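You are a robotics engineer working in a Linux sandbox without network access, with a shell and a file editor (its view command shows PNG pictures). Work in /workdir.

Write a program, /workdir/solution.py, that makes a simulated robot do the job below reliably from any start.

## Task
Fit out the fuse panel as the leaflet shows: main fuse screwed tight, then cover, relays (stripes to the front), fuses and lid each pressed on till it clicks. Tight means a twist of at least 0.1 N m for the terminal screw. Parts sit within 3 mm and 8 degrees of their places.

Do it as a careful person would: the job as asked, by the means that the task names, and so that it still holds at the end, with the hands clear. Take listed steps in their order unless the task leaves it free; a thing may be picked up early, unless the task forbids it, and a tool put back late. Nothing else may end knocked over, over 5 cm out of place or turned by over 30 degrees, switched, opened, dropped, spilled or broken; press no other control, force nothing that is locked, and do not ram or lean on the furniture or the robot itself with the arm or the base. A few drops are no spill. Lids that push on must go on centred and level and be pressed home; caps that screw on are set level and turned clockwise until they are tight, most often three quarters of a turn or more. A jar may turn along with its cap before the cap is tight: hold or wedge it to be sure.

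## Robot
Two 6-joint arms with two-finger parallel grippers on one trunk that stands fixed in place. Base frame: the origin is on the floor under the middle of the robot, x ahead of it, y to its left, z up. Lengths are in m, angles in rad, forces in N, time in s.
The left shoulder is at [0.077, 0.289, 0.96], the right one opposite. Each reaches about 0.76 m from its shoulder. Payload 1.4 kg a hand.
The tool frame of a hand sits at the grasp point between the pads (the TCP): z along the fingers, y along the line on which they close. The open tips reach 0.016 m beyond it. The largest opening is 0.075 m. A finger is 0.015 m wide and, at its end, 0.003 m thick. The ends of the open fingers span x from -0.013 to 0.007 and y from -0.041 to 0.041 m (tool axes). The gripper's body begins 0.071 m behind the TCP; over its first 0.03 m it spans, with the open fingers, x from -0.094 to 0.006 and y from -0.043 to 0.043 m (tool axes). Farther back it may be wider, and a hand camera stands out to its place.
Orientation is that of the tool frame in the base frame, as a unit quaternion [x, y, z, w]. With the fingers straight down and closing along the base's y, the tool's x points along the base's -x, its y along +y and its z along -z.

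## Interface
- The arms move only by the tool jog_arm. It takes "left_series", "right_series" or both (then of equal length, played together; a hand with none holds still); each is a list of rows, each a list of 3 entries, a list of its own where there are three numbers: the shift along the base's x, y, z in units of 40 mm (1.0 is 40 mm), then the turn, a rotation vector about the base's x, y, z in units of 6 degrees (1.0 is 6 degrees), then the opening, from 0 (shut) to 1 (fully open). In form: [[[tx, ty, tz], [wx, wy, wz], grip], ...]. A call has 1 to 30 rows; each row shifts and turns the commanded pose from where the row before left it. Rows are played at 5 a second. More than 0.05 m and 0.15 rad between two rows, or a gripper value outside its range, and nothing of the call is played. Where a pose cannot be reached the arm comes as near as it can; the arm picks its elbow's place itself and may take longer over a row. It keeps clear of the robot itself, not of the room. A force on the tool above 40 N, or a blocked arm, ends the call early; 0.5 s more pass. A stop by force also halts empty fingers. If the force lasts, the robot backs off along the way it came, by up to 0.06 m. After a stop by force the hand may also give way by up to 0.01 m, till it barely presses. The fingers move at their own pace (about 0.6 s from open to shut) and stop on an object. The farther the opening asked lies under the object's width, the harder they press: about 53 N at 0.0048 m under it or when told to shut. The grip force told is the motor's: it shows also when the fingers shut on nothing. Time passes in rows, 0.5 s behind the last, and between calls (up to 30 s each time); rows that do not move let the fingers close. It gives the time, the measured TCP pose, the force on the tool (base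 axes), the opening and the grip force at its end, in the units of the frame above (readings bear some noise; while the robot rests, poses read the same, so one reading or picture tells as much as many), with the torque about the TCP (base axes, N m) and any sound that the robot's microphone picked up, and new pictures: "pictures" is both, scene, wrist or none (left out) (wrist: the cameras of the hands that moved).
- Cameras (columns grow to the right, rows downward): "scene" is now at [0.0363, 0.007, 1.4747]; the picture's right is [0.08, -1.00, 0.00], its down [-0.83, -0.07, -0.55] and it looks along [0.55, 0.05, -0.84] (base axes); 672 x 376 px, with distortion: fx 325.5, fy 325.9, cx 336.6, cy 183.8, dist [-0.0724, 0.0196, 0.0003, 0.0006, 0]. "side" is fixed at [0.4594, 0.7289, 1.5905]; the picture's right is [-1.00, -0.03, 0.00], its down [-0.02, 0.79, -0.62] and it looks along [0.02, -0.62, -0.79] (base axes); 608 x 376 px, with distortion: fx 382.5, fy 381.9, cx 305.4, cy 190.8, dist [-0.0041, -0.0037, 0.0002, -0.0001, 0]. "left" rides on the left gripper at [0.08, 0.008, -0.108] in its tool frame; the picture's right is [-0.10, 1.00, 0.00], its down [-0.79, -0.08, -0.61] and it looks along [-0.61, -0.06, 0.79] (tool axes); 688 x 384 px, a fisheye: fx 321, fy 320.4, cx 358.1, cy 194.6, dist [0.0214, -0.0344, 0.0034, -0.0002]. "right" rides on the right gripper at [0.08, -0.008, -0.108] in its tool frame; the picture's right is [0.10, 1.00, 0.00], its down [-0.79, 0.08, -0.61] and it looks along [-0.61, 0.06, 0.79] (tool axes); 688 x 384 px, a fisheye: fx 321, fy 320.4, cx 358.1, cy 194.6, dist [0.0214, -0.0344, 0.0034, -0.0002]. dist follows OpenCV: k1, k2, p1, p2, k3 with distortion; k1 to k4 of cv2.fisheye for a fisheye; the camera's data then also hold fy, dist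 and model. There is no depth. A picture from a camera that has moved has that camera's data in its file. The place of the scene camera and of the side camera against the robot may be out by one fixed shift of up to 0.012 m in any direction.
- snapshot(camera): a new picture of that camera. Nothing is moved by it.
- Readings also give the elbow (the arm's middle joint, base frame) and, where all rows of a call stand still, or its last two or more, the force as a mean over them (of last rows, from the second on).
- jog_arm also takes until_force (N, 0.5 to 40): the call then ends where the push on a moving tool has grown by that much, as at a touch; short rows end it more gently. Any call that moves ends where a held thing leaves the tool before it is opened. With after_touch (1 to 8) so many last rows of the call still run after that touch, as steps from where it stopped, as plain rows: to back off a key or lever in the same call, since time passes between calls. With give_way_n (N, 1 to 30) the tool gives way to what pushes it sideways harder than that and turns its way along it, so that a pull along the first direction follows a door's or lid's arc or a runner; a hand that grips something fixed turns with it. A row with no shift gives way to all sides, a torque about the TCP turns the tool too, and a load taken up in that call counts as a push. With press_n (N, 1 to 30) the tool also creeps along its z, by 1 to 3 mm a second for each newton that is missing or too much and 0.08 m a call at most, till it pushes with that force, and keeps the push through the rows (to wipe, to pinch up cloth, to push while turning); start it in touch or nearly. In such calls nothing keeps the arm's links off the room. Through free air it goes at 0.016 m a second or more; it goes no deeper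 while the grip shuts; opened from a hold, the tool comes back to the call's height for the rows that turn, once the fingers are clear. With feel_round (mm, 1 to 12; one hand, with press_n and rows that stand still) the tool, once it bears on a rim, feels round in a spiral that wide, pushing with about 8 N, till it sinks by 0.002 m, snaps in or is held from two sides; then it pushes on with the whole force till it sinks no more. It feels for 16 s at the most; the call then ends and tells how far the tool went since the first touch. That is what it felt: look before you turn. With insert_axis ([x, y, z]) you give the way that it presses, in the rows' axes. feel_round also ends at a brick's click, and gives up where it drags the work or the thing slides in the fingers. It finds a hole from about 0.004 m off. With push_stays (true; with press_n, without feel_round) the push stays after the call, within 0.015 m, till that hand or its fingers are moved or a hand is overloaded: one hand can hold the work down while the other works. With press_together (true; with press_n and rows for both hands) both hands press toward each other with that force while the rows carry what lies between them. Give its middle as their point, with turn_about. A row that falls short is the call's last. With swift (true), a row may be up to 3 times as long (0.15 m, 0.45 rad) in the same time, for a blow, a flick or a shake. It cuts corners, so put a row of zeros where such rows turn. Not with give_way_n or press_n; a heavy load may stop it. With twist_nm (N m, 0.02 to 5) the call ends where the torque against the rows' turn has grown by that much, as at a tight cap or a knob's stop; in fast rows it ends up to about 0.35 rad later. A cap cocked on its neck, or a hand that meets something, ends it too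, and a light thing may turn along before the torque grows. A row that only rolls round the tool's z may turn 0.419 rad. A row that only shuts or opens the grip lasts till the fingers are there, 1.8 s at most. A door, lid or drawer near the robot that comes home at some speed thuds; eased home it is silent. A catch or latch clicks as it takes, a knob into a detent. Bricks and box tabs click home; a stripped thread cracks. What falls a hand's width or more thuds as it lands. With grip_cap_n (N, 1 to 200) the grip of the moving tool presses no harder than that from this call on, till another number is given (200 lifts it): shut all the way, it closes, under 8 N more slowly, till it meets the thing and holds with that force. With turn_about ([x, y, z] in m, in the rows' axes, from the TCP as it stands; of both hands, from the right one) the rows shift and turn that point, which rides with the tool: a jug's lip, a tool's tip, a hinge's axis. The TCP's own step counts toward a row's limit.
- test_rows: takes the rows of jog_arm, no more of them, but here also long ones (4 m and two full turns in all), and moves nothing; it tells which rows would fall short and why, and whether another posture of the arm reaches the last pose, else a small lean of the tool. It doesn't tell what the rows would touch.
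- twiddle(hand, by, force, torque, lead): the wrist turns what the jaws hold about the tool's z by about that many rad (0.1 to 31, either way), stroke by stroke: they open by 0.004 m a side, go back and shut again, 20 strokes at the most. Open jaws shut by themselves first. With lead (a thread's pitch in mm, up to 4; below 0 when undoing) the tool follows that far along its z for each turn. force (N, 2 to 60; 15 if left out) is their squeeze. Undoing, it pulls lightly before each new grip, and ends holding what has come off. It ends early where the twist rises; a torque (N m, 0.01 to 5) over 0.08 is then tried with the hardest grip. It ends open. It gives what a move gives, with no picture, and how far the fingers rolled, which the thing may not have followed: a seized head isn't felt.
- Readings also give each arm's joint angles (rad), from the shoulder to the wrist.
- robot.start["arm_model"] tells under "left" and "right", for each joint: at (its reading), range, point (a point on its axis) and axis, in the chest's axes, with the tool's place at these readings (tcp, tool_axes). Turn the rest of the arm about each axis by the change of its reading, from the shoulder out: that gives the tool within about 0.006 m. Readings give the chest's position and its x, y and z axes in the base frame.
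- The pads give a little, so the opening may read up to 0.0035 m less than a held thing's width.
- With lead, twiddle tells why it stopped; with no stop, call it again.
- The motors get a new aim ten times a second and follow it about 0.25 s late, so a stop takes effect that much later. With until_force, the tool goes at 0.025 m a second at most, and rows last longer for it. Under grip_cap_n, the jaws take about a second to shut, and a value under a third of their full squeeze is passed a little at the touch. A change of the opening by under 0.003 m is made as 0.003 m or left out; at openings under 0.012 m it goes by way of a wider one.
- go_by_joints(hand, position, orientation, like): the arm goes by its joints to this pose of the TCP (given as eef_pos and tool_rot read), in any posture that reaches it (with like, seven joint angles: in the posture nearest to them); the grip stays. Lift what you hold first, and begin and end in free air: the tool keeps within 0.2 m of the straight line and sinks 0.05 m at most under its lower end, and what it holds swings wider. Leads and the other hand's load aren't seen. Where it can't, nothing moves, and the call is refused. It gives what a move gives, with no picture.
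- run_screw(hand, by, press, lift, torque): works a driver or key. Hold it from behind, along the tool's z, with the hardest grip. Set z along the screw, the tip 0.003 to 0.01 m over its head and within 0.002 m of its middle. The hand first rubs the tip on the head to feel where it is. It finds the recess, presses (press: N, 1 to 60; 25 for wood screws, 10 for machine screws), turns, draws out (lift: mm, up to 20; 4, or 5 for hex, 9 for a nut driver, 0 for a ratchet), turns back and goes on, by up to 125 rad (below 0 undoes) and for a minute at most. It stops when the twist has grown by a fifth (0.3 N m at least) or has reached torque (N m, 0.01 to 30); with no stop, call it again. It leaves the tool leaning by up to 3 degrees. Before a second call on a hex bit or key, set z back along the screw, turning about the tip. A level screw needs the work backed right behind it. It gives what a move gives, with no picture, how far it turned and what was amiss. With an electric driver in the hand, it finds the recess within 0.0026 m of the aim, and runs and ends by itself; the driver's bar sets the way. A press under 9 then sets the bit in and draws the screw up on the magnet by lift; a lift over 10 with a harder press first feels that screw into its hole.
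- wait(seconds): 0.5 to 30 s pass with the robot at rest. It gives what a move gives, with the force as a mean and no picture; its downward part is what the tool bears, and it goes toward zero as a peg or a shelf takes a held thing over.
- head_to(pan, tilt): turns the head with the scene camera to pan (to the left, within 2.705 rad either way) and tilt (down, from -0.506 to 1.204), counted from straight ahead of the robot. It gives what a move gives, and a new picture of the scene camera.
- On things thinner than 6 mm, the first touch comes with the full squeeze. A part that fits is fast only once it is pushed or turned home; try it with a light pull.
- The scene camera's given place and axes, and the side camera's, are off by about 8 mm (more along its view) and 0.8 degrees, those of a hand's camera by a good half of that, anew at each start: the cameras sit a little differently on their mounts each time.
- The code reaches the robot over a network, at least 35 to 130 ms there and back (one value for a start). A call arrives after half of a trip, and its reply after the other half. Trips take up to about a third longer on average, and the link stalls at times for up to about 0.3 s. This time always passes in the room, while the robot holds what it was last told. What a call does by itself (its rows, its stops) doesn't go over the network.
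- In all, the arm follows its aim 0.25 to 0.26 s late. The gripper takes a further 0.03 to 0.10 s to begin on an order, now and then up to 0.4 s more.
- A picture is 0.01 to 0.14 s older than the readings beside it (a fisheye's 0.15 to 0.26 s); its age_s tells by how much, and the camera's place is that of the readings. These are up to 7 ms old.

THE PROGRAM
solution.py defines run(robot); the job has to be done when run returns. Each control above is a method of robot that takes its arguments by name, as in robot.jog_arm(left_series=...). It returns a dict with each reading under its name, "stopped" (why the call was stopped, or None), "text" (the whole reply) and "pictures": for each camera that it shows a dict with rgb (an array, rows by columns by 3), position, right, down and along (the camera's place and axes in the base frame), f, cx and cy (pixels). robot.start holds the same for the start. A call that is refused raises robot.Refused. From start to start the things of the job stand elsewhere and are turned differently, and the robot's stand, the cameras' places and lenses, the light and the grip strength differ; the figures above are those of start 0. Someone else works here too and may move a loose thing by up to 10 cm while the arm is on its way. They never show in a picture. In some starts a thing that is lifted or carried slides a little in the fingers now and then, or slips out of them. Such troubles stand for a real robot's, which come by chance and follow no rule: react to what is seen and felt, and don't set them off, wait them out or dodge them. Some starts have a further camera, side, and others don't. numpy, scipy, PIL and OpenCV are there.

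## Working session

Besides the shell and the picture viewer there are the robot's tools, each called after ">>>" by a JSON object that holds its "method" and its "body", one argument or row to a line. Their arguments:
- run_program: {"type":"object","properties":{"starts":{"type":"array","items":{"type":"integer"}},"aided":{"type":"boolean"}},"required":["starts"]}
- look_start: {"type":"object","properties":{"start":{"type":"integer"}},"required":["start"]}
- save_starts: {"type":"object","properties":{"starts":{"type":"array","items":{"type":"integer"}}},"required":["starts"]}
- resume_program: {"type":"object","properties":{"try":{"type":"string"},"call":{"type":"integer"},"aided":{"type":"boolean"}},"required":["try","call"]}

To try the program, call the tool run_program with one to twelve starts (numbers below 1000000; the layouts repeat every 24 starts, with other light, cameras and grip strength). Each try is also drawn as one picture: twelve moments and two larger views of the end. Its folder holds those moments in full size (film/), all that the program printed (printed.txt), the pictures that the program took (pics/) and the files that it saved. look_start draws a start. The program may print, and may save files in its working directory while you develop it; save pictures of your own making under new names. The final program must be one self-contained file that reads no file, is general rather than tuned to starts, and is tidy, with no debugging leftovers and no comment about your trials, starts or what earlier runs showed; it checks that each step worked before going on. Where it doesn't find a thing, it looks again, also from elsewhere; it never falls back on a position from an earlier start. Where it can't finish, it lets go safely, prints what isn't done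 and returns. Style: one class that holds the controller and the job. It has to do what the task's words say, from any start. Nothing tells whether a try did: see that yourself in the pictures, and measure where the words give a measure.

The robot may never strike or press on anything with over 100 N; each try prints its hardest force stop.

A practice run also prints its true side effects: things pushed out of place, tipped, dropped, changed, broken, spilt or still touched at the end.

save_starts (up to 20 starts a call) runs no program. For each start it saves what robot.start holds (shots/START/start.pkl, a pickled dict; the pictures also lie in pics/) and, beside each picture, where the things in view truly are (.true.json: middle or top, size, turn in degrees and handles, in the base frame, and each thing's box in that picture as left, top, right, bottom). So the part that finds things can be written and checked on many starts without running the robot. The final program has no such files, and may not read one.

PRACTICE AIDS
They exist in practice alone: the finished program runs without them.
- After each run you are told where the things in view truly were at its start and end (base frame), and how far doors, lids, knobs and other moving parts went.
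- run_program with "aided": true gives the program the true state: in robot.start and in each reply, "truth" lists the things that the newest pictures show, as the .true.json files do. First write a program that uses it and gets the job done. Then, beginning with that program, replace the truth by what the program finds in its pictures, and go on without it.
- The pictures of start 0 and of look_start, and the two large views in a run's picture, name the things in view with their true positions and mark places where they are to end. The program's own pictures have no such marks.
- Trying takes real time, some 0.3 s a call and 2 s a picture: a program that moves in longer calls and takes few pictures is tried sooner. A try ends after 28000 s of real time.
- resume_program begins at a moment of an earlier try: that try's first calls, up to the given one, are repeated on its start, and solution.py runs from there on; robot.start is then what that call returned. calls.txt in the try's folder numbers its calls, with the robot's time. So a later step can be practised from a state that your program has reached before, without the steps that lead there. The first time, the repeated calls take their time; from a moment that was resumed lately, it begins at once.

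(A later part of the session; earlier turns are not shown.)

```bash
cd /workdir && cat dev/main_dev.py dev/hook.py; cat brief.sh tight.sh last.sh tmp/ed.py
```

```text
import sys; sys.path.insert(0,'/workdir/dev')
from job import *
from hook import *
RESUME=("044_start43","s2"); ORDER=[2,3,4,5,6,7]
STROKES=45; MAXREC=6
class X(Debug,Job):
    def recover(s,afresh):
        s.count=getattr(s,'count',0)+1
        if s.count>MAXREC: raise SystemError('too many troubles')
        super().recover(afresh)
    strokes=STROKES
    def play(s,hand,poses,still=0,look=False,**o):
        if 'twist_nm' in o and 0:
            r=super().play(hand,poses,still,True,**o); s.shown(s.wrist_view(hand),s.things['driver'].model,s.pose('driver')); return r
        return super().play(hand,poses,still,look,**o)
    def tighten(s,name,post):
        try: super().tighten(name,post)
        except Trouble as e:
            if STROKES>20 or 'not get tight' not in str(e): raise
    def steps(s):
        all=list(enumerate(super().steps()))
        return [((k,label),f) for k,(label,f) in ([all[k] for k in ORDER] if ORDER else all[s.first:]) if STROKES>20 or k not in (6,)]
    def attempt(s,label,f):
        s.step=label[0]; s.note('=====',*label,s.now['t'],'cpu',time.process_time())
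        if s.step: s.checkpoint(f's{s.step}')
        ok=super().attempt(label[1],f)
        if not ok: s.note('FAILED',label); s.tell(''); raise SystemError('failed')
        return ok
def run(robot):
    s=X(robot); s.begin(robot); s.first=0
    if RESUME: s.resume(*RESUME); s.first=s.step; s.things['main fuse'].found=s.step>1
    try: s.run()
    except Exception: s.note(traceback.format_exc())
    s.checkpoint('end')
import sys, os, pickle, time, traceback
from viz import *
from job import kind
np.set_printoptions(linewidth=220,suppress=True,precision=2,floatmode='fixed')
class Spy:
    def __init__(s,robot,owner): s._r=robot; s.start=robot.start; s.Refused=robot.Refused; s.n=0; s.owner=owner
    def __getattr__(s,k):
        f=getattr(s._r,k)
        def g(**kw):
            r=f(**kw)
            if k!='test_rows': s.n+=1
            s.owner.called(k,kw,r); return r
        return g
def fmt(w):
    if isinstance(w,(float,np.floating)): return f'{w:.2f}' if abs(w)>=0.1 or w==0 else f'{w:.4f}'
    return str(w)
class Debug:
    verbose=True
    def begin(s,robot):
        s.robot=Spy(robot,s); s.views=0; s.truth={}; s.tag=''; s.t0=time.time()
    def note(s,*w):
        with open('dbg.txt','a') as f: print(f'[{s.robot.n}]',*[fmt(x) for x in w],file=f)
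    def called(s,k,kw,r):
        extra=[l for l in r['text'].split('\n') if not l.startswith(('left_','right_','chest','head','t:','truth')) and 'joints allow' not in l and l.strip()]
        if extra or r.get('stopped'): s.note('   <<',k,r.get('t'),r.get('stopped') or '',' | '.join(extra)[:400])
        for t in r.get('truth') or []: s.truth[(t['name'],)]=t
        s.last_truth=r.get('truth') or getattr(s,'last_truth',[])
        with open('replies.pkl','ab') as f: pickle.dump((s.robot.n,k,kw,{a:b for a,b in r.items() if a!='pictures'}),f)
    def wrist_view(s,hand):
        v=super().wrist_view(hand); v.n=s.robot.n
        os.makedirs('v',exist_ok=True)
        pic=dict(s.now['pictures'][hand]); 
        pickle.dump((hand,dict(s.now,pictures={hand:pic}),s.state()),open(f'v/{v.n:04d}.pkl','wb'))
        return v
    def shown(s,view,part,pose,blockers=()):
        if not hasattr(view,'im'): view.im=up(view,2,1.15)
        if len(part.marks): draw(view.im,view,part,pose,2,blockers=blockers)
        os.makedirs('v',exist_ok=True)
        cv2.imwrite(f'v/{getattr(view,"n",s.robot.n):04d}.jpg',(view.im[::-1,::-1] if view.fisheye else view.im)[:,:,::-1],[1,88])
    def state(s):
        d={k:v for k,v in s.__dict__.items() if k not in('robot','now','things','t0')}
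        d['things']={k:{a:b for a,b in t.__dict__.items() if a!='model'} for k,t in s.things.items()}
        return d
    def restore(s,d):
        d=dict(d); T=d.pop('things'); s.__dict__.update(d)
        for k,t in T.items():
            if k=='screwdriver': k='stand'; t=dict(t,name=k)
            s.things[k].__dict__.update(t)
    def checkpoint(s,name):
        pickle.dump((s.robot.n,s.state()),open(f'ck_{name}.pkl','wb')); s.note('CHECKPOINT',name,'call',s.robot.n,'t',s.now['t'],'real',time.time()-s.t0)
    def resume(s,run,name):
        n,d=pickle.load(open(f'/workdir/runs/{run}/ck_{name}.pkl','rb')); d.pop('truth',None); s.restore(d); s.robot.n=n
    def tell(s,*names):
        for t in s.last_truth:
            if any(n in t['name'] for n in names): s.note('   truth',t['name'],t['centre'],'yaw',t['yaw'],'tilt',t['tilt'],t['foot_top_z'])
    def force(s,hand,label=''):
        r=s.now; T=inverse(s.pose('panel'))@s.tool(hand)
        s.note(label,'t',r['t'],'tip',carry(T,[0,0,0.016])*1e3,'F',np.array(r.get(hand+'_mean force',r[hand+'_contact_force'])),'M',np.array(r[hand+'_ft_torque']),'open',r[hand+'_opening']*1e3,r[hand+'_finger_force'])
    def screw_truth(s): return [(t['yaw'],t['foot_top_z'][1]) for t in s.last_truth if 'terminal screw' in t['name'] and t['centre'][2]>0.775]
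    def held_truth(s,hand):
        th=s.held(hand); P=s.pose(th.name); c=carry(P,[0,0,(kind(th.name).top+kind(th.name).foot)/2]); w=th.name.split()[0]
        T=[t for t in s.last_truth if w in t['name'] and (w!='fuse' or t['name'].endswith(' fuse'))]
        if not T: return ''
        t=min(T,key=lambda t:np.linalg.norm(t['centre']-c)); return ('truth-est',np.array(t['centre'])*1e3-c*1e3,'tilt',t['tilt'],'est',round(np.arccos(min(P[2,2],1))/DEG,1))
#!/bin/bash
# brief.sh [run-glob] : short form of dbg.txt
d=$(ls -d /workdir/runs/${1:-}* | tail -1); echo $d
grep -E "=====|TROUBLE|FAILED|MOVED|SLID|peck|pick|<<|Error|File|strokes|turned" $d/dbg.txt | cut -c1-${2:-170}
#!/bin/bash
d=$(ls -d /workdir/runs/${1:-}* | tail -1); python3 - $d <<'P'
import sys,re
out=[];prev=None
for l in open(sys.argv[1]+'/dbg.txt'):
    if re.search(r'=====.*(tight|driver)|TROUBLE|SLID|FELT|Error|File|strokes|lifted|\] twist',l): out.append('\n'+l.strip()[:150]+'\n')
    m=re.search(r'hover (\d+) \[(.*?)\] tilt \S+ (.*)',l)
    if m:
        T=eval(m[3]); e=[float(x) for x in m[2].split()]
        if prev and len(prev)==len(T): d=max(((a[0]-b[0]+5)%360-5 for a,b in zip(prev,T))); 
        else: d=0
        prev=T; out.append(f'{d:.0f}°' + ('!' if max(map(abs,e))>2 else '')+' ')
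    m=re.search(r'\] rise (\S+)',l)
    if m: out.append(f'r{float(m[1]):.1f} ')
    m=re.search(r'turned (\S+) twist (\S+) (\S+)',l)
    if m: out.append(f'h{float(m[3]):.1f}| ')
print(''.join(out).replace('\n\n','\n'))
P
#!/bin/bash
d=$(ls -d /workdir/runs/* | tail -1); echo $d; cat $d/dbg.txt
class Ed:
    def __init__(s,p): s.p='/workdir/'+p; s.s=open(s.p).read()
    def __enter__(s): return s
    def __exit__(s,*a):
        if a[0] is None: open(s.p,'w').write(s.s)
    def __call__(s,a,b,n=1):
        assert s.s.count(a)>=1,('MISSING',a)
        assert n==0 or s.s.count(a)==n,('COUNT',s.s.count(a),a)
        s.s=s.s.replace(a,b)
    def between(s,a,b,new):
        i=s.s.index(a); j=s.s.index(b,i+1); s.s=s.s[:i]+new+s.s[j:]
```

```bash
cd /workdir && sed -n 284,462p dev/job.py
```

```text
                break
        return min(plans, key=lambda plan: plan[0])[1] if plans else None

    # ------------------------------------------------------------ taking, setting down and pressing
    def pick(self, name, plan):
        hand, size = plan.hand, kind(name)
        self.note("pick", name, hand, "tilt", plan.tilt / DEG, "heading", heading_of(self.pose(name) @ plan.grasp) / DEG, "margin", plan.margin)
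        self.use(hand)
        self.grip[hand] = plan.opening / FULL_OPENING
        expected = self.pose(name)
        tool = expected @ plan.grasp
        self.travel(hand, tool @ flat(z=-0.075) if name == "driver" else raised(tool, size.depth + 0.022), look=True)
        self.sight(hand, name, span=0.02 if self.root(name) == "panel" else 0.11)
        change = gap(expected, self.pose(name))
        if np.linalg.norm(change[:3]) > 0.012 or abs(change[5]) > 8 * DEG:
            self.note("MOVED", name, change[:3] / MM, change[5] / DEG)
            return
        self.move(hand, raised(self.pose(name) @ plan.grasp, min(size.depth + 3 * MM, 0.018)), look=True)
        self.sight(hand, name)
        self.trim(hand, 0.6)
        self.play(hand, [self.as_read(hand, raised(self.pose(name) @ plan.grasp, height))
                         for height in np.linspace(min(size.depth, 0.015), -0.5 * MM, 4)])
        if np.linalg.norm(gap(self.pose(name) @ plan.grasp, self.tool(hand))[:3]) > 4 * MM:
            raise Trouble(f"the fingers did not get round the {name}")
        self.grip[hand] = 0.0
        if plan.skew:
            self.play(hand, [], 6, grip_cap_n=5)
            self.force(hand, "gently")
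        self.play(hand, [], 1, grip_cap_n=200)
        self.force(hand, "shut")
        if not plan.widths[0] < self.opening(hand) < plan.widths[1]:
            self.set_opening(hand, plan.opening)
            raise Trouble(f"the fingers did not shut on the {name}")
        # The pads centre and square the thing; along them it stays as it was met.
        off = gap(np.eye(4), inverse(self.pose(name) @ plan.grasp) @ self.tool(hand))
        self.note("hold", name, off[:3] / MM, off[3:] / DEG)
        self.things[name].home = self.things[name].on, self.things[name].at
        self.things[name].tilt = plan.tilt
        self.things[name].on = hand
        self.things[name].at = inverse(plan.hold @ nudged(np.eye(4), off * (1, 0, 1, 0, 1, 0)))
        self.move(hand, raised(self.tool(hand), size.entry + 6 * MM), 8 * MM, trim=1)
        self.check_grip(hand)

    def holding(self, hand, pose, force=0.0):
        """The aim that puts the held thing at pose and pushes it down with force."""
        at = self.held(hand).at
        return pushing(hand, self.as_read(hand, pose @ inverse(at)), at[:3, 3], (0, 0, -force))

    def height(self, hand, seat):
        """How far the held thing is over its seat."""
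        off = gap(np.eye(4), inverse(seat) @ self.pose(self.held(hand).name))
        self.note("off seat", off[:3] / MM, off[3:] / DEG, "F", np.array(self.now[f"{hand}_contact_force"]), self.now["t"])
        return off[2]

    def line_up(self, hand, root, seat, heights):
        """Brings the held thing over a seat on root, nearer and nearer, looking at both each time."""
        name = self.held(hand).name
        for k, height in enumerate(heights):
            goal = raised(self.pose(root) @ seat, height) @ inverse(self.things[name].at)
            if k == 0 and np.linalg.norm(gap(self.tool(hand), goal)[:2]) > 0.01:
                self.travel(hand, goal, look=True)
            else:
                self.move(hand, goal, 0.01, look=True)
            self.sight(hand, root)
            self.check_hold(hand)
            self.height(hand, self.pose(root) @ seat)
        return self.pose(root) @ seat

    def seen_off(self, hand, root, place):
        """The held thing's shift from place as the camera shows it: under load the readings are no guide."""
        local = self.local[hand]
        self.sight(hand, root, learn=False)
        self.height(hand, self.pose(root) @ place)
        off, self.local[hand] = (inverse(self.pose(root) @ place) @ self.pose(self.held(hand).name))[:3, 3], local
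        return off

    def enter(self, hand, root, seat):
        """Lowers the held thing into its seat on root. Where it meets the rim, it is lifted and tried at the next likely spot."""
        name = self.held(hand).name
        size = kind(name)
        spots = np.mgrid[-3:3.1:0.25, -3:3.1:0.25].reshape(2, -1).T * MM
        odds = (1 + (spots ** 2).sum(1) / MM ** 2) ** -2
        for attempt in range(3):
            place = self.line_up(hand, root, seat, (size.hover, size.entry + 3.5 * MM)[attempt > 0:])
            self.trim(hand, 0.6)
            lead = np.zeros(2)
            for peck in range(6):
                spot = spots[odds.argmax()]
                rim = raised(place @ flat(*(spot + lead)), size.entry)
                rows = [(6, 0), (6, 0), (3.5, 0)] * (peck > 0) + [(1.5, 0), (-0.5, 0), (-2.5, 0), (-2.5, 3), (-2.5, 6)]
                self.play(hand, [self.holding(hand, raised(rim, height * MM), force) for height, force in rows], look=True)
                off = self.seen_off(hand, root, seat)
                self.note("peck", spot / MM, lead / MM, off / MM, self.held_truth(hand))
                if off[2] < size.entry - 1.4 * MM:
                    return self.pose(root) @ seat
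                odds *= 1 - 0.9 * np.exp(-(np.linalg.norm(spots - off[:2], axis=1) / (0.7 * MM)) ** 4)
                lead += np.clip(0.7 * (spot - off[:2]), -MM, MM)
            self.play(hand, [self.holding(hand, raised(rim, 8 * MM))])
        raise Trouble(f"the {name} does not go into its place")

    def release(self, hand, on, pose, look=False):
        name = self.held(hand).name
        self.attach(name, on, pose)
        self.set_opening(hand, min(self.opening(hand) + (6.5 if kind(name) is KINDS["screw"] else 10) * MM, FULL_OPENING))
        self.move(hand, raised(self.tool(hand), kind(name).depth + 8 * MM), 0.01, trim=1, look=look)

    def set_down(self, hand, on, at):
        """Puts the held thing on the table, or into a holder."""
        thing = self.held(hand)
        if on in (None, "panel"):
            self.travel(hand, raised(self.pose(on) @ at, 0.02) @ inverse(thing.at), look=True)
            if on:
                self.sight(hand, on)
            self.check_hold(hand)
            self.move(hand, raised(self.pose(on) @ at, -5 * MM) @ inverse(thing.at), 4 * MM, until_force=7)
            self.height(hand, self.pose(on) @ at)
            self.trim(hand, 1)
            thing.found = False
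        else:
            if thing.name == "driver":
                forward = at @ flat(yaw=heading_of(inverse(thing.at)))
                self.line_up(hand, on, forward @ flat(-0.05) @ inverse(forward) @ at, (0.048,))
            place = self.enter(hand, on, at)
            heights = np.linspace(kind(thing.name).entry - 5 * MM, -MM, 5)
            self.play(hand, [self.holding(hand, raised(place, height)) for height in heights], until_force=12)
            if self.height(hand, place) > kind(thing.name).entry / 2:
                raise Trouble(f"the {thing.name} sticks in the {on}")
        self.release(hand, on, self.pose(on) @ at)

    def fetch(self, name, seats):
        """Takes the thing so that it can go on one of the panel's seats, and tells with which hand and on which."""
        thing = self.things[name]
        for _ in range(8):
            if thing.on in SIDE and thing.goal.final:
                return thing.on, thing.goal.at
            if thing.on in SIDE:
                self.set_down(thing.on, thing.goal.on, thing.goal.at)
            if thing.lost:
                raise Trouble(f"the {name} is lost")
            if not self.things[self.root(name)].found:
                self.overlook(self.root(name))
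            places = [self.pose("panel") @ seat for seat in seats]
            direct = self.plan(name, self.pose(name), places)
            plan = direct or self.plan_stopover(name, places)
            if plan is None:
                break
            holder = "panel" if direct else plan.holder
            thing.goal = SimpleNamespace(final=bool(direct), on=holder, at=inverse(self.pose(holder)) @ plan.seat)
            self.pick(name, plan)
        raise Trouble(f"no grasp takes the {name} to its place")

    def press(self, hand, aim, point, limit):
        """Pushes down with a point of the tool, harder and harder, until a click is heard or the force is at its limit."""
        for force in range(14, 90, 7):
            stopped = self.clicked or self.play(hand, [pushing(hand, aim, point, (0, 0, -f)) for f in (force - 4, force)], 1)
            self.force(hand, f"press {force}")
            if stopped or self.clicked or self.now[f"{hand}_contact_force"][2] > limit:
                break
        self.play(hand, [aim])

    def press_with_tips(self, hand, name):
        """Presses on the top of a thing with shut fingers until it clicks."""
        tool, top = self.tool(hand), self.pose(name) @ flat(z=kind(name).top)
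        top = flat(*top[:3, 3]) @ pinch(0, 0, heading_of(tool), tilt_of(tool))
        self.grip[hand] = 0.0
        self.move(hand, raised(top, 0.014), trim=1, still=3, look=True)
        self.locate(self.wrist_view(hand), "panel", [name])
        self.move(hand, raised(top, 2 * MM), 4 * MM)
        self.press(hand, self.as_read(hand, top), CORNER, 35)
        self.move(hand, raised(top, 0.025), 0.01, trim=0)

    def click_in(self, name, seats):
        hand, seat = self.fetch(name, seats)
        size, self.clicked = kind(name), False
        place = self.enter(hand, "panel", seat)
        self.play(hand, [self.holding(hand, raised(place, height), 4) for height in np.linspace(size.entry - 5 * MM, 0, 4)])
        self.press(hand, self.holding(hand, place), self.things[name].at[:3, 3], 27)
        if not self.clicked and self.seen_off(hand, "panel", seat)[2] > size.entry - 1.4 * MM:
            raise Trouble(f"the {name} is not in its place")
```

```bash
cd /workdir && cat dev/core.py
```

```text
import contextlib
import itertools
from functools import partial
from types import SimpleNamespace

import cv2
import numpy as np
from scipy.optimize import linear_sum_assignment
from scipy.spatial import ConvexHull
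from scipy.spatial.transform import Rotation

MM = 1e-3
DEG = np.pi / 180
TABLE = 0.740
SIDE = {"right": 1, "left": -1}


# ---------------------------------------------------------------- rigid motions
def turn(vector):
    return cv2.Rodrigues(np.asarray(vector, float))[0]


def frame(position=(0, 0, 0), rotation=None):
    pose = np.eye(4)
    pose[:3, 3] = position
    if rotation is not None:
        pose[:3, :3] = rotation
    return pose


def flat(x=0.0, y=0.0, z=0.0, yaw=0.0):
    return frame((x, y, z), turn((0, 0, yaw)))


def inverse(pose):
    return frame(-pose[:3, :3].T @ pose[:3, 3], pose[:3, :3].T)


def carry(pose, points):
    return np.asarray(points, float) @ pose[:3, :3].T + pose[:3, 3]


def yaw_of(pose):
    return np.arctan2(pose[1, 0] - pose[0, 1], pose[0, 0] + pose[1, 1])


def wrap(angle, period=2 * np.pi):
    return (angle + period / 2) % period - period / 2


def nudged(pose, step):
    """The pose shifted by step[:3] and turned about its own origin by step[3:], in base axes."""
    return frame(pose[:3, 3] + step[:3], turn(step[3:]) @ pose[:3, :3])


def gap(start, end):
    """The step that nudges start into end."""
    rotation = Rotation.from_matrix(end[:3, :3] @ start[:3, :3].T).as_rotvec()
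    return np.r_[end[:3, 3] - start[:3, 3], rotation]


def lever(origin, point):
    """Turns a nudge about origin into the same motion as a nudge about point."""
    matrix = np.eye(6)
    matrix[:3, 3:] = np.cross(np.eye(3), point - origin).T
    return matrix


def spread(shift, angle, axes=np.eye(3)):
    """The covariance of a nudge, from its sizes in mm and degrees along the given axes."""
    both = np.kron(np.eye(2), axes)
    return both @ np.diag(np.r_[np.ones(3) * shift * MM, np.ones(3) * angle * DEG] ** 2) @ both.T


def raised(pose, height):
    return flat(z=height) @ pose


def leaning(position, yaw=0.0, tilt=0.0):
    """A tool pose with a level closing line whose fingers lean by tilt toward the heading yaw."""
    return frame(position, turn((0, 0, yaw)) @ turn((0, np.pi - tilt, 0)))


# ---------------------------------------------------------------- the arm
UPPER_ARM, FOREARM, FOREARM_BEND, WRIST = 0.264, 0.25224, 0.2402, 0.0739
SHOULDER_OUT, TCP_IN_WRIST = 0.02, np.array([0.0442, 0.0, 0.1664])
JOINT_LOW = np.array([-2.5, -1.5, 0.42, -1.45, 0.1, -2.0])
JOINT_HIGH = np.array([2.9, 2.0, 3.0, 1.45, 3.04, 2.0])
STIFFNESS = np.array([300.0, 330.0, 300.0, 22.0, 18.0, 18.0])


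def arm_base(hand):
    return np.array([0.06, -0.3 * SIDE[hand], 0.96])


def arm_chain(hand, q):
    """The tool pose, and a point and the axis of each of the six joints."""
    side = SIDE[hand]
    swing = turn((0, 0, side * q[0]))
    pitches = np.array([q[1], q[1] + q[2] - FOREARM_BEND, q[1] + q[2] + q[3]])
    links = np.c_[np.sin(pitches), np.zeros(3), np.cos(pitches)] * [[UPPER_ARM], [FOREARM], [WRIST]]
    points = np.cumsum(np.vstack([(0, 0, 0), (SHOULDER_OUT, 0, 0), links, (0, 0, 0)]), axis=0)
    points = points @ swing.T + arm_base(hand)
    wrist = swing @ turn((0, pitches[2], 0))
    tool = wrist @ turn((side * (q[4] - np.pi / 2), 0, 0)) @ turn((0, 0, side * q[5]))
    axes = np.array([(0, 0, side), *[swing[:, 1]] * 3, side * wrist[:, 0], side * tool[:, 2]])
    return frame(points[5] + tool @ TCP_IN_WRIST, tool), points, axes


def arm_joints(hand, pose):
    """The joint angles for a tool pose. Beyond the arm's reach the elbow's angle falls under its limit."""
    side = SIDE[hand]
    wrist = pose[:3, 3] - pose[:3, :3] @ TCP_IN_WRIST - arm_base(hand)
    swing = np.arctan2(wrist[1], wrist[0])
    tool = turn((0, 0, -swing)) @ pose[:3, :3]
    pitch = np.arctan2(tool[0, 2], tool[2, 2]) % (2 * np.pi)
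    out = np.hypot(wrist[0], wrist[1]) - SHOULDER_OUT - WRIST * np.sin(pitch)
    up = wrist[2] - WRIST * np.cos(pitch)
    cosine = (out ** 2 + up ** 2 - UPPER_ARM ** 2 - FOREARM ** 2) / (2 * UPPER_ARM * FOREARM)
    bend = np.arccos(np.clip(cosine, -1, 1)) - max(cosine - 1, 0)
    shoulder = np.arctan2(out, up) - np.arctan2(FOREARM * np.sin(bend), UPPER_ARM + FOREARM * np.cos(bend))
    elbow = bend + FOREARM_BEND
    return np.array([side * swing, shoulder, elbow, pitch - shoulder - elbow,
                     np.pi / 2 - side * np.arcsin(np.clip(tool[1, 2], -1, 1)),
                     side * np.arctan2(tool[1, 0], tool[1, 1])])


def joint_margin(hand, pose):
    """How far, in rad, the joint that is nearest to its limit is from it."""
    q = arm_joints(hand, pose)
    return min((q - JOINT_LOW).min(), (JOINT_HIGH - q).min())


def pushing(hand, read, point, force):
    """The aim at which the soft arm, held at the pose read, pushes on point (in the tool's axes) with force."""
    q = arm_joints(hand, read)
    pose, points, axes = arm_chain(hand, q)
    torques = (axes * np.cross(carry(pose, point) - points, force)).sum(1)
    return arm_chain(hand, q + torques / STIFFNESS)[0] @ inverse(pose) @ read


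def gravity_torques(pose, points, axes):
    centres = np.array([(points[1] + points[2]) / 2, (points[2] + points[3]) / 2, (points[3] + points[4]) / 2,
                        points[4], points[5] + 0.07 * pose[:3, 2]])
    masses = np.triu(np.tile([1.4, 1.0, 0.45, 0.4, 0.7], (6, 1)), -1)
    levers = masses @ centres - masses.sum(1)[:, None] * points
    return 9.81 * (levers[:, 0] * axes[:, 1] - levers[:, 1] * axes[:, 0])


# What may be amiss between an arm's readings and its true pose: the shift and turn of its foot,
# the zero of each joint, and the sag of each joint per N m.
ARM_DOUBT = np.r_[[15 * MM] * 3, 0.3 * DEG, 0.3 * DEG, 1.0 * DEG,
                  np.array([1.0, 1.0, 1.0, 2.5, 2.0, 1.5]) * DEG, 1e-6, 0.001, 0.002, 0.008, 0.02, 1e-6]
ARM_GUESS = np.r_[np.zeros(12), 0, 0.0005, 0.0005, 0.008, 0.02, 0]


def true_tool(hand, read, errors):
    q = arm_joints(hand, read)
    pose, points, axes = arm_chain(hand, q)
    bent = arm_chain(hand, q + errors[6:12] + errors[12:18] * gravity_torques(pose, points, axes))[0]
    foot = frame(arm_base(hand))
    return nudged(foot, errors[:6]) @ inverse(foot) @ bent @ inverse(pose) @ read


# ---------------------------------------------------------------- cameras
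def make_view(picture):
    axes = np.array([picture["right"], picture["down"], picture["along"]], float).T
    left, _, right = np.linalg.svd(axes)
    return SimpleNamespace(rgb=picture["rgb"].astype(np.float32), pose=frame(picture["position"], left @ right),
                           focal=np.array([picture["f"], picture["fy"]]), dist=np.array(picture["dist"], float),
                           centre=np.array([picture["cx"], picture["cy"]]), fisheye=picture["model"] == "fisheye",
                           blockers=[])


def project(view, points):
    local = (points - view.pose[:3, 3]) @ view.pose[:3, :3]
    k = view.dist
    radius = np.hypot(local[..., 0], local[..., 1]) + 1e-12
    if view.fisheye:
        angle = np.minimum(np.arctan2(radius, local[..., 2]), 1.5)
        square = angle ** 2
        scale = angle * (1 + square * (k[0] + square * (k[1] + square * (k[2] + square * k[3])))) / radius
    else:
        tangent = np.minimum(radius / np.maximum(local[..., 2], 1e-6), 2.0)
        square = tangent ** 2
        scale = tangent * (1 + square * (k[0] + square * (k[1] + square * k[4]))) / radius
    return local[..., :2] * scale[..., None] * view.focal + view.centre


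def in_picture(view, pixels, border=4):
    size = np.array(view.rgb.shape[1::-1])
    inside = np.all((pixels > border) & (pixels < size - 1 - border), axis=-1)
    if view.fisheye:
        inside &= np.linalg.norm((pixels - view.centre) / view.focal, axis=-1) < 0.98
    return inside


def sample(image, pixels):
    pixels = pixels.astype(np.float32)
    return cv2.remap(image, pixels[..., 0], pixels[..., 1], cv2.INTER_LINEAR, borderMode=cv2.BORDER_REPLICATE)


# ---------------------------------------------------------------- models made of boxes
def box(x, y, z):
    """Corner to corner, from ranges in mm; a single number is a width about zero."""
    return np.array([(-v / 2, v / 2) if np.isscalar(v) else v for v in (x, y, z)], float).T * MM


def solid(pose, corners):
    """A box as the planes [normal, offset] that bound it."""
    normals = np.vstack([-pose[:3, :3].T, pose[:3, :3].T])
    return np.c_[normals, np.r_[-corners[0], corners[1]] + normals @ pose[:3, 3]]


def hidden(eye, points, solids, slack=0.6 * MM):
    """Which points lie behind one of the convex solids, seen from eye."""
    rays = points - eye
    end = 1 - slack / np.linalg.norm(rays, axis=1)
    covered = np.zeros(len(points), bool)
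    for planes in solids:
        speed = rays @ planes[:, :3].T
        when = (planes[:, 3] - planes[:, :3] @ eye) / np.where(np.abs(speed) < 1e-12, 1e-12, speed)
        enter = np.where(speed < 0, when, 0).max(1)
        leave = np.where(speed >= 0, when, np.inf).min(1)
        covered |= (enter < leave) & (enter < end)
    return covered


def line_marks(start, end, inward=(0, 0, 0), step=2 * MM, trim=0.8 * MM):
    """Rows of [point, tangent, direction to the darker side or zeros] along an edge."""
    length = np.linalg.norm(end - start)
    tangent = (end - start) / length
    count = int(np.clip((length - 2 * trim) / step, 1, 24))
    along = trim + (np.arange(count) + 0.5) / count * (length - 2 * trim)
    return np.c_[start + along[:, None] * tangent, np.tile(np.r_[tangent, inward], (count, 1))]


def box_marks(corners, foot=True):
    marks = []
    for axis in range(3):
        for first in (0, 1):
            for second in (0, 1):
                start = corners[0].copy()
                start[(axis + 1) % 3] = corners[first, (axis + 1) % 3]
                start[(axis + 2) % 3] = corners[second, (axis + 2) % 3]
                end = start.copy()
                end[axis] = corners[1, axis]
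                if foot or end[2] > corners[0, 2]:
                    marks.append(line_marks(start, end))
    return np.vstack(marks)


def patch_marks(corners, dark=1):
    """The rim of a level rectangle that is darker (or, with -1, lighter) than what is round it."""
    (x0, y0, _), (x1, y1, z) = corners
    rim = np.array([(x0, y0, z), (x1, y0, z), (x1, y1, z), (x0, y1, z)])
    inward = dark * np.array([(0, 1, 0), (-1, 0, 0), (0, -1, 0), (1, 0, 0)])
    return np.vstack([line_marks(rim[i], rim[(i + 1) % 4], inward[i], trim=0.5 * MM) for i in range(4)])


def ring_marks(x, y, z, radius, dark=1, count=12):
    angles = np.arange(count) * 2 * np.pi / count
    out = np.c_[np.cos(angles), np.sin(angles), np.zeros(count)]
    return np.c_[(np.array([x, y, z]) + radius * out) * MM, np.cross((0, 0, 1), out), -dark * out]


def painted(colour, corners, counts=(4, 2, 2), weight=1.0, inset=1.2 * MM):
    """Spots (colour, point, weight) spread through a box."""
    inset = np.minimum(inset, (corners[1] - corners[0]) / 2)
    lines = [np.linspace(high, low, n) for low, high, n in zip(corners[0] + inset, corners[1] - inset, counts)]
    points = np.stack(np.meshgrid(*lines), axis=-1).reshape(-1, 3)
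    return [(colour, point, weight / len(points)) for point in points]


ROUND = 90


def round_marks(profile, power):
    """Marks all over a body whose section is a rounded square; profile holds rows of height and width in mm."""
    heights = np.arange(profile[0][0], profile[-1][0], 1.5)
    angles = np.arange(ROUND) * 2 * np.pi / ROUND
    section = np.c_[np.cos(angles), np.sin(angles)]
    section /= np.linalg.norm(section, power, axis=1)[:, None]
    across = np.interp(heights, *np.transpose(profile))[:, None, None] / 2 * section
    points = np.dstack([across, np.repeat(heights[:, None], len(angles), 1)]) * MM
    up, around = np.gradient(points, axis=0), np.roll(points, -1, 1) - np.roll(points, 1, 1)
    return np.dstack([points, *(v / np.linalg.norm(v, axis=2)[..., None] for v in (up, np.cross(up, around), around))])


def model(boxes=(), marks=(), plain=(), spots=(), shell=(), contour=np.zeros((0, 9))):
    """Boxes whose edges show, further marks, boxes that only hide things, spots of colour,
    boxes that only fill space, and marks that show only where they lie on the outline."""
    rows = [box_marks(corners) for corners in boxes] + list(marks)
    return SimpleNamespace(marks=np.vstack(rows + [np.zeros((0, 9))]), contour=contour, spots=list(spots),
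                           boxes=[(np.eye(4), corners) for corners in (*boxes, *plain)],
                           bulk=[(np.eye(4), corners) for corners in (*boxes, *plain, *shell)])


def joined(*placed):
    """One model from (pose, model) pairs."""
    whole = model(spots=[(colour, carry(pose, point), weight) for pose, part in placed for colour, point, weight in part.spots])
    for pose, part in placed:
        for key in ("marks", "contour"):
            rows = (getattr(part, key).reshape(-1, 3) @ pose[:3, :3].T).reshape(-1, 9) + np.r_[pose[:3, 3], np.zeros(6)]
            setattr(whole, key, np.vstack([getattr(whole, key), rows]))
        for key in ("boxes", "bulk"):
            getattr(whole, key).extend((pose @ inner, corners) for inner, corners in getattr(part, key))
    return whole


def solids_of(part, pose, shrink=0.0):
    return [solid(pose @ inner, corners + [[shrink], [-shrink]]) for inner, corners in part.boxes]


def visible_marks(view, part, pose, blockers=()):
    rings = part.contour.reshape(-1, ROUND, 9)
    facing = ((rings[..., :3] - carry(inverse(pose), view.pose[:3, 3])) * rings[..., 6:]).sum(2) > 0
    marks = np.vstack([part.marks, rings[facing != np.roll(facing, 1, 1)] * np.repeat([1, 1, 0], 3)])
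    points = carry(pose, marks[:, :3])
    shown = in_picture(view, project(view, points))
    solids = solids_of(part, pose, 0.1 * MM) + list(view.blockers) + list(blockers)
    shown[shown] = ~hidden(view.pose[:3, 3], points[shown], solids)
    return marks[shown]


def edge_profiles(view, marks, pose, reach):
    """Across each mark: how plainly it should show, its normal in the picture, and how much like an edge each half pixel is."""
    points = carry(pose, marks[:, :3])
    pixels = project(view, points)
    along = project(view, points + 1e-4 * marks[:, 3:6] @ pose[:3, :3].T) - pixels
    along /= np.linalg.norm(along, axis=1)[:, None] + 1e-12
    normals = along[:, ::-1] * [1, -1]
    darker = ((project(view, points + MM * marks[:, 6:] @ pose[:3, :3].T) - pixels) * normals).sum(1)
    offsets = np.arange(-2 * reach - 2, 2 * reach + 3) / 2
    line = pixels[:, None] + offsets[:, None] * normals[:, None]
    colours = sum(sample(view.rgb, line + shift * along[:, None]) for shift in (-1.2, 0, 1.2)) / 3
    change = (colours[:, 4:] - colours[:, :-4]) / (0.5 * (colours[:, 4:] + colours[:, :-4]).mean(2)[..., None] + 25)
    strength = np.where(darker[:, None] == 0, np.sqrt((change ** 2).mean(2)),
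                        np.maximum(-np.sign(darker)[:, None] * change.mean(2), 0))
    return np.where(darker == 0, 1, np.minimum(darker ** 2, 1)), normals, offsets[2:-2], strength


def pixel_slopes(view, marks, pose, normals):
    """How each mark moves along its normal with each of the six components of a nudge."""
    points = carry(pose, marks[:, :3])
    pixels = project(view, points)
    slopes = np.stack([((project(view, points + 1e-5 * axis) - pixels) * normals).sum(1) / 1e-5
                       for axis in np.eye(3)], axis=1)
    return np.c_[slopes, np.cross(points - pose[:3, 3], slopes)]


NARROW, WIDE = (5, 4, 3, 2, 2), (12, 9, 6, 4, 3, 2, 2)


def fit_edges(view, part, prior, doubt, blockers=(), start=None, reaches=NARROW):
    """The pose near prior (doubt: its 6 x 6 covariance) at which the model's edges lie on the picture's."""
    pose = prior if start is None else start
    stiffness = np.linalg.inv(doubt)
    result = SimpleNamespace(pose=pose, match=0.0, count=0, information=np.zeros((6, 6)))
    for reach in reaches:
        marks = visible_marks(view, part, pose, blockers)
        if len(marks) < 6:
            return result
        plain, normals, offsets, strength = edge_profiles(view, marks, pose, reach)
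        peaks = (strength[:, 1:-1] >= strength[:, :-2]) & (strength[:, 1:-1] > strength[:, 2:])
        liking = peaks * np.sqrt(strength[:, 1:-1]) * np.exp(-0.5 * (offsets[1:-1] / (0.8 * reach)) ** 2)
        best, rows = liking.argmax(1) + 1, np.arange(len(marks))
        before, top, after = (strength[rows, best + k] for k in (-1, 0, 1))
        found = offsets[best] + 0.25 * (before - after) / np.minimum(before - 2 * top + after, -1e-9)
        trust = peaks.any(1) * np.clip((top - 0.03) / 0.12, 0, 1)
        slopes = pixel_slopes(view, marks, pose, normals)
        step, off_prior = np.zeros(6), gap(pose, prior)
        for width in (reach, reach / 2, reach / 4, reach / 4):
            weights = trust / (1 + ((found - slopes @ step) / width) ** 2) ** 2
            information = slopes.T @ (slopes * weights[:, None])
            step = np.linalg.solve(information + stiffness, slopes.T @ (weights * found) + stiffness @ off_prior)
        pose = nudged(pose, step)
        agree = (trust > 0.15) & (np.abs(found - slopes @ step) < 0.8)
        result = SimpleNamespace(pose=pose, match=agree @ plain / (plain.sum() + 1e-9), count=int(agree.sum()), information=information)
    return result


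def merit(fit):
    return fit.count * fit.match


# ---------------------------------------------------------------- finding things by colour
# Hue and its width in degrees, then the ranges of saturation and brightness, all against the table's colour.
COLOURS = {
    "red": (31, 13, 0.35, 9, 0.15, 9), "orange": (57, 11, 0.45, 9, 0.2, 9), "yellow": (80, 12, 0.25, 9, 0.2, 9),
    "green": (148, 35, 0.2, 9, 0.1, 9), "blue": (-102, 20, 0.25, 9, 0.15, 9), "purple": (-52, 28, 0.18, 9, 0.15, 9),
    "brown": (42, 20, 0.09, 0.7, 0.1, 0.85), "wood": (59, 22, 0.08, 0.42, 0.45, 9),
    "white": (-105, 60, 0.035, 0.22, 0.9, 9), "grey": (-105, 35, 0.07, 0.28, 0.75, 9),
    "slate": (-105, 45, 0.05, 0.3, 0.12, 0.72), "dark": (0, 1e4, -1, 0.45, 0.01, 0.66),
    "tint": (-120, 80, 0.008, 0.075, 0.6, 1.15), "table": (0, 1e4, -1, 0.04, 0.75, 1.35),
}


def table_colour(view):
    grid = np.stack(np.meshgrid(np.arange(0.3, 0.9, 0.01), np.arange(-0.55, 0.55, 0.01), TABLE), axis=-1)[:, :, 0]
    pixels = project(view, grid)
    colours = sample(view.rgb, pixels)[in_picture(view, pixels)] + 1
    green, blue = colours[:, 1] / colours[:, 0], colours[:, 2] / colours[:, 0]
    beige = (colours[:, 0] > 70) & (green > 0.83) & (green < 1.06) & (blue / green > 0.72) & (blue / green < 0.93)
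    return np.median(colours[beige], axis=0) if beige.sum() > 20 else np.array([165.0, 152.0, 127.0])


def likeness(view, colour, rgb=None):
    """How well, from 0 to 1, each pixel of the picture (or each of the given colours) has the named colour."""
    ratio = ((view.rgb if rgb is None else rgb) + 2) / table_colour(view).astype(np.float32)
    red, green, blue = np.moveaxis(ratio, -1, 0) / ratio.sum(-1)
    across, up = 1.5 * (red - green), 0.866 * (red + green - 2 * blue)
    hue, width, low, high, dim, bright = COLOURS[colour]
    strength, light = np.hypot(across, up), ratio.max(-1)
    inside = np.minimum.reduce([(strength - low) / (0.4 * abs(low)), (high - strength) / (0.4 * high),
                                (light - dim) / (0.3 * dim), (bright - light) / (0.3 * bright)])
    return np.clip(inside + 0.5, 0, 1) * np.exp(-(wrap(np.arctan2(up, across) / DEG - hue, 360) / width) ** 4)


def search(view, part, around, span, yaws, cell):
    """The level pose within span of around at which the part's spots meet their colours best, and how well."""
    radius = int(max(np.hypot(*point[:2]) for _, point, _ in part.spots) / cell) + 1
    steps = (np.ones(2) * span / cell).astype(int)
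    xs, ys = (around[k, 3] + cell * np.arange(-n - radius, n + radius + 1) for k, n in enumerate(steps))
    spots = [(colour, round(point[2] + around[2, 3], 3), point, weight) for colour, point, weight in part.spots]
    images = {colour: likeness(view, colour).astype(np.float32) for colour in {spot[0] for spot in spots}}
    maps = {}
    for height in {spot[1] for spot in spots}:
        grid = np.stack(np.meshgrid(xs, ys, height, indexing="ij"), axis=-1)[:, :, 0]
        pixels = project(view, grid)
        seen = in_picture(view, pixels) & (sample(view.shade, pixels) < 0.5)
        for colour in {spot[0] for spot in spots if spot[1] == height}:
            maps[colour, height] = np.where(seen, sample(images[colour], pixels), np.float32(0.3))
    best, pose = -1.0, around
    for yaw in yaws:
        score, rotation = np.zeros(2 * steps + 1, np.float32), turn((0, 0, yaw))
        for colour, height, point, weight in spots:
            i, j = radius + np.round(rotation[:2] @ point / cell).astype(int)
            score += np.float32(weight) * maps[colour, height][i:i + score.shape[0], j:j + score.shape[1]]
        score = cv2.GaussianBlur(score, (0, 0), 0.8)
        if score.max() > best:
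            i, j = np.unravel_index(score.argmax(), score.shape)
            best, pose = score.max(), flat(xs[radius + i], ys[radius + j], around[2, 3], yaw)
    return pose, best / sum(spot[3] for spot in spots)


# ---------------------------------------------------------------- the hand
FULL_OPENING = 75 * MM
FINGER_PROFILE = [(16, -6, 2.7), (-11, -33, 7.4), (-45, -67, 21.5), (-60, -82, 25.0)]  # z, far x, thickness


def finger_corners(opening, side, levels):
    return np.array([(x, side * (opening / MM / 2 + y), z) for z, far, thick in levels
                     for x in (6, far) for y in (0, thick)]) * MM


def finger_model(opening):
    """The outline of the fingers as the hand's camera sees it."""
    marks = []
    for side in (1, -1):
        tip, knee, shoulder, inner, heel, back = (
            np.array([x, side * (opening / MM / 2 + y), z]) * MM for x, y, z in
            ((6, 2.64, 16), (6, 7.35, -10.95), (6, 21.5, -45), (6, 0, 16), (-6, 0, 16), (-46, 1.75, -30)))
        marks += [line_marks(tip, knee, (0, -side, 0), 1.5 * MM, 1.5 * MM),
                  line_marks(knee, shoulder, (0, -side, 0), trim=1.5 * MM),
                  line_marks(heel, back, (0, side, 0), trim=2 * MM),
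                  line_marks(inner, heel, (0, side, 0), 1.5 * MM, 1.5 * MM),
                  line_marks(inner, tip, (0, 0, -1), 0.6 * MM, 0.5 * MM)]
    return model(marks=marks)


def hand_hulls(opening):
    """The corners of the convex pieces that make up the fingers and the gripper's body."""
    fingers = [finger_corners(opening, side, FINGER_PROFILE[k:k + 2]) for side in (1, -1) for k in range(3)]
    return fingers + [np.array([(x, y, z) for x in (-94, 10) for y in (-62, 62) for z in (-101, -57)]) * MM]


def hull_solid(points, grown=0.0):
    planes = np.unique(ConvexHull(points).equations.round(6), axis=0)
    return np.c_[planes[:, :3], grown - planes[:, 3]]


def hand_points(opening):
    """Points all over the fingers, the gripper, the wrist and the camera, and the room that each of them wants."""
    points = []
    for z in (17.3, 15, 12, 9, 6, 2, -3, -11, -22, -34, -45, -60):
        far, thick = (np.interp(-z, [-row[0] for row in FINGER_PROFILE], [row[k] for row in FINGER_PROFILE]) for k in (1, 2))
        points += [(x, side * (opening / MM / 2 + y), z) for side in (1, -1) for x in np.linspace(far, 6, 6)
                   for y in (0, thick)]
    points += [(x, y, z) for x in np.linspace(-94, 10, 5) for y in np.linspace(-62, 62, 6) for z in (-60, -100)]
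    points += [(-44 + 46 * np.cos(a), 46 * np.sin(a), z) for a in np.arange(8) * np.pi / 4 for z in (-135, -170, -205)]
    points += [(x, y, z) for x, z in ((102, -122), (94, -111), (86, -100), (68, -112), (88, -134)) for y in (-18, 0, 18)]
    points += [(x, 0, -120) for x in (20, 35, 50, 65)]
    points = np.array(points) * MM
    return points, np.clip((-points[:, 2] - 10 * MM) * 0.08, 0, 7 * MM)


def box_points(part):
    return np.array([carry(inner, point) for inner, corners in part.bulk
                     for _, point, _ in painted(None, corners, np.ceil((corners[1] - corners[0]) / 0.02).astype(int) + 1, inset=0)])


def distances(points, boxes):
    """How far each point is from the table and the nearest of the (pose, corners) boxes; below zero inside."""
    poses, corners = (np.array(column) for column in zip(*boxes))
    local = np.einsum("bpi,bij->bpj", points - poses[:, None, :3, 3], poses[:, :3, :3])
    outside = np.maximum(corners[:, None, 0] - local, local - corners[:, None, 1])
    away = np.linalg.norm(np.maximum(outside, 0), axis=2) + np.minimum(outside.max(2), 0)
    return np.minimum(away.min(0), points[:, 2] - TABLE)


def straight(start, end, step=0.03, angle=0.12):
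    change = gap(start, end)
    count = int(max(np.linalg.norm(change[:3]) / step, np.linalg.norm(change[3:]) / angle)) + 1
    return [nudged(start, change * k / count) for k in range(1, count + 1)]


def within_limits(hand, pose):
    return np.clip(arm_joints(hand, pose), JOINT_LOW + 0.03, JOINT_HIGH - 0.03)


def swept(hand, start, end):
    """The poses, a row apart, on the way along which all joints turn evenly."""
    first, last = within_limits(hand, start), within_limits(hand, end)
    for count in range(1, 200):
        poses = [arm_chain(hand, first + (last - first) * k / count)[0] for k in range(count + 1)]
        steps = np.array([gap(a, b) for a, b in zip(poses, poses[1:])])
        if np.linalg.norm(steps[:, :3], axis=1).max() < 0.036 and np.linalg.norm(steps[:, 3:], axis=1).max() < 0.125:
            return poses[1:]
```

```bash
cd /workdir && cat dev/models.py; cat tmp/crop.py tmp/off.py tmp/rep.py; ls runs | tail -20; df -h /workdir
```

```text
from core import *


# ---------------------------------------------------------------- the things of the job (sizes in mm)
PLATE = TABLE + 30 * MM


def panel_model():
    marks = [patch_marks(box((x + dx - 4.1, x + dx + 4.1), (y - 0.9, y + 0.9), 0))
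             for y in (112, 81, 50, 19) for x in (24, -24) for dx in (8.2, -8.2)]
    marks += [patch_marks(box((x + dx - a, x + dx + a), (y + dy - b, y + dy + b), 0))
              for y in (-24, -70) for x in (24, -24)
              for dx, dy, a, b in ((7.9, 0, 0.9, 3.3), (-8, 0, 3.3, 0.9), (0, 8.4, 3.3, 0.9), (0, -8.4, 3.3, 0.9))]
    posts = [box(x, (-123.8, -102.1), (0, 14.3)) for x in ((15.9, 36.8), (-36.8, -15.9))]
    for side in (1, -1):
        rim = np.array([(side * x, y, 17.1) for x, y in ((16, -123.8), (36.9, -123.8), (36.9, -102.1), (16, -102.1))]) * MM
        marks += [line_marks(start, end) for start, end in zip(rim, rim[1:])]
    rims = [box(sorted(side * np.array(x)), y, (14.4, 17)) for side in (1, -1) for x, y in
            (((15.9, 36.8), (-123.8, -121.4)), ((15.9, 36.8), (-104.5, -102.1)), ((34.4, 36.8), (-123.8, -102.1)))]
    spots = painted("grey", box(100, (-98, 132), 0), (4, 9, 1), 2) + painted("dark", box(115, 279, (-9, -9)), (2, 9, 1))
    spots += painted("dark", box(90, 279, (-9, -9)), (4, 2, 1))
    spots += [spot for post in posts for spot in painted("yellow", post, (2, 2, 2), 0.5, 4 * MM)]
    return model([box(117.4, 281.2, (-28.1, -8.4)), *posts], marks + [patch_marks(box(104, 268, 0), -1)],
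                 [box(104, 268, (-8.4, 0)), *rims], spots)


def rack_model(length):
    top = box(99.5, length - 10, (12, 25.6))
    return model([box(109.8, length, (2.3, 12)), top],
                 spots=painted("wood", top, (2, 6, 1), 1, 2 * MM) + painted("wood", top, (5, 2, 1), 1, 2 * MM))


def fuse_model(colour):
    return model([box(27.2, 7.6, (0.2, 18.4)), box(28.8, 8.7, (18.4, 21.3))], plain=[box(24.4, 1, (-12.5, 0))],
                 spots=painted(colour, box(27.2, 7.6, (1, 21.8)), (3, 2, 2), 0.5))


def relay_model(colour):
    body = box(27.5, 27.5, (1.3, 25.5))
    return model([body], [patch_marks(box((-11.8, -7.4), 23.2, (26, 26)))], [box(22, 18, (-11, 1.3))],
                 painted(colour, box((-6, 13), 26, (26, 26)), (3, 3, 1)))


def main_fuse_model():
    body = box(27.8, 18.6, (-3.8, 10.5))
    return model([body, box((13.9, 34), 16.2, (0, 1)), box((-34, -13.9), 16.2, (0, 1))],
                 [ring_marks(x, 0, 1, 3.3, 0) for x in (25.5, -25.5)], spots=painted("purple", body, (4, 3, 2), 2))


def tray_model():
    board = box(91.5, (-82, 29), (2.3, 12))
    rests = [box(x, 28, (12, 20)) for x in ((16.4, 24), (-24, -16.4))]
    return model([board, box(80, (-72.4, -44.3), (12, 18)), *rests],
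                 spots=painted("wood", board, (2, 6, 1), 1, 2 * MM) + painted("wood", board, (5, 2, 1), 1, 2 * MM))


def screw_model():
    return model(plain=[box(9, 9, (0, 4.5)), box(5, 5, (-11.5, 0))])


def cover_model():
    body = box(81, 28.8, (0, 29.3))
    return model([body], spots=painted("red", body, (6, 3, 2)))


def lid_model():
    handle = box(12.3, 69.4, (46.3, 63.9))
    spots = painted("slate", box(12.3, 69.4, (60, 60)), (2, 6, 1), 2) + painted("tint", box(0, 110, (60, 60)), (1, 2, 1))
    spots += painted("tint", box(90, 240, (46, 46)), (4, 6, 1)) + painted("table", box(170, 330, (25, 25)), (2, 5, 1))
    return model([handle], [box_marks(box(111, 275, (0, 46.3)))], spots=spots, shell=[box(111, 275, (0, 46.3))])


def stand_model():
    return model([box(49.3, 49.3, (-1.6, 38.9))], [ring_marks(0, 0, 40, 4.5, count=16)], spots=painted("dark", box(36, 36, (5, 36)), (3, 3, 2)))


def driver_model():
    handle = round_marks(((43, 23), (45.5, 26.5), (48, 26.5), (51.3, 23.4), (55, 23.9), (59, 26.7), (63.8, 30.1), (68.6, 31.2),
                          (74.4, 31.8), (86.5, 32.2), (89, 30.7), (91.8, 24.6), (94.5, 12)), 2.7)
    shaft = round_marks(((1.5, 3.4), (4, 5.9), (40, 5.9)), 2)
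    seams = [np.c_[ring[:, :3], ring[:, 9:], np.tile((0, 0, -1), (len(ring), 1))] for ring in (handle[29, ::2], shaft[9, ::5])]
    cores = [box(24, 24, (63, 91)), box(30, 13, (66, 89)), box(13, 30, (66, 89)), box(18, 18, (43, 63)), box(4.1, 4.1, (4, 43))]
    return model(marks=seams, plain=cores, shell=[box(32, 32, (43, 95)), box(2, 2, (0, 4))],
                 contour=np.vstack([*handle, *shaft])[:, :9], spots=painted("red", box(16, 16, (92, 92)), (3, 3, 1), 2))


def leaflet_model():
    sheet = joined((frame(rotation=turn((0, 22 * DEG, 0))), model(plain=[box((0, 60), 440, (0, 340))])))
    sheet.spots = painted("white", box((5, 5), 410, 0), (1, 12, 1)) + painted("table", box((-12, -12), 410, 0), (1, 12, 1))
    sheet.spots += painted("white", box((20, 70), 415, 0), (3, 2, 1), 0.5) + painted("table", box((0, 50), 480, 0), (3, 2, 1), 0.5)
    return sheet
import sys,cv2,numpy as np,glob
# usage: crop.py run n1 n2 ... [--box x0,y0,x1,y1] [--cols k] [--k zoom]
a=sys.argv[1:]; opt={'--box':'400,130,960,560','--cols':'2','--k':'1'}
for k in list(opt):
    if k in a: i=a.index(k); opt[k]=a[i+1]; del a[i:i+2]
run=glob.glob(f'/workdir/runs/{a[0]}*')[0]; x0,y0,x1,y1=map(int,opt['--box'].split(',')); c=int(opt['--cols']); k=float(opt['--k'])
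ims=[]
for n in a[1:]:
    im=cv2.imread(f'{run}/v/{int(n):04d}.jpg')[y0:y1,x0:x1].copy(); im=cv2.resize(im,None,fx=k,fy=k,interpolation=cv2.INTER_AREA if k<1 else cv2.INTER_CUBIC); cv2.putText(im,n,(4,16),0,0.5,(0,255,255),1,cv2.LINE_AA); ims.append(im)
while len(ims)%c: ims.append(ims[0]*0)
cv2.imwrite('/workdir/tmp/a.png',np.vstack([np.hstack(ims[i:i+c]) for i in range(0,len(ims),c)]))
import sys,glob; sys.path.insert(0,'/workdir/dev')
from job import *
from hook import *
import types
class X(Debug,Job):
    def note(s,*w):
        if s.verbose: print(*[fmt(x) for x in w])
    def shown(s,*a,**k): pass
def load(run,n,cls=X):
    d=glob.glob(f'/workdir/runs/{run}*')[0]
    hand,now,state=pickle.load(open(f'{d}/v/{n:04d}.pkl','rb'))
    s=cls(types.SimpleNamespace(start=now)); s.restore(state); s.now=now
    s.play=lambda *a,**k: None
    v=super(Debug,s).wrist_view(hand)
    return s,v
import sys; sys.path.insert(0,'/workdir/dev')
from hook import *
def replies(run):
    out=[]
    with open(__import__('glob').glob(f'/workdir/runs/{run}*')[0]+'/replies.pkl','rb') as f:
        while True:
            try: out.append(pickle.load(f))
            except EOFError: return out
def rd(r,h): return frame(r[f"{h}_eef_pos"], Rotation.from_quat(r[f"{h}_tool_rot"]).as_matrix())
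028_start16
029_start16
030_start16
031_start16
032_start16
033_start16
034_start16
035_start16
036_start16
037_start16
038_start38
039_start38
040_start38
041_start38
042_start43
043_start43
044_start43
045_start43
046_start43
047_start43
Filesystem      Size  Used Avail Use% Mounted on
/dev/vda        252G  4.2G   77G   6% /
```

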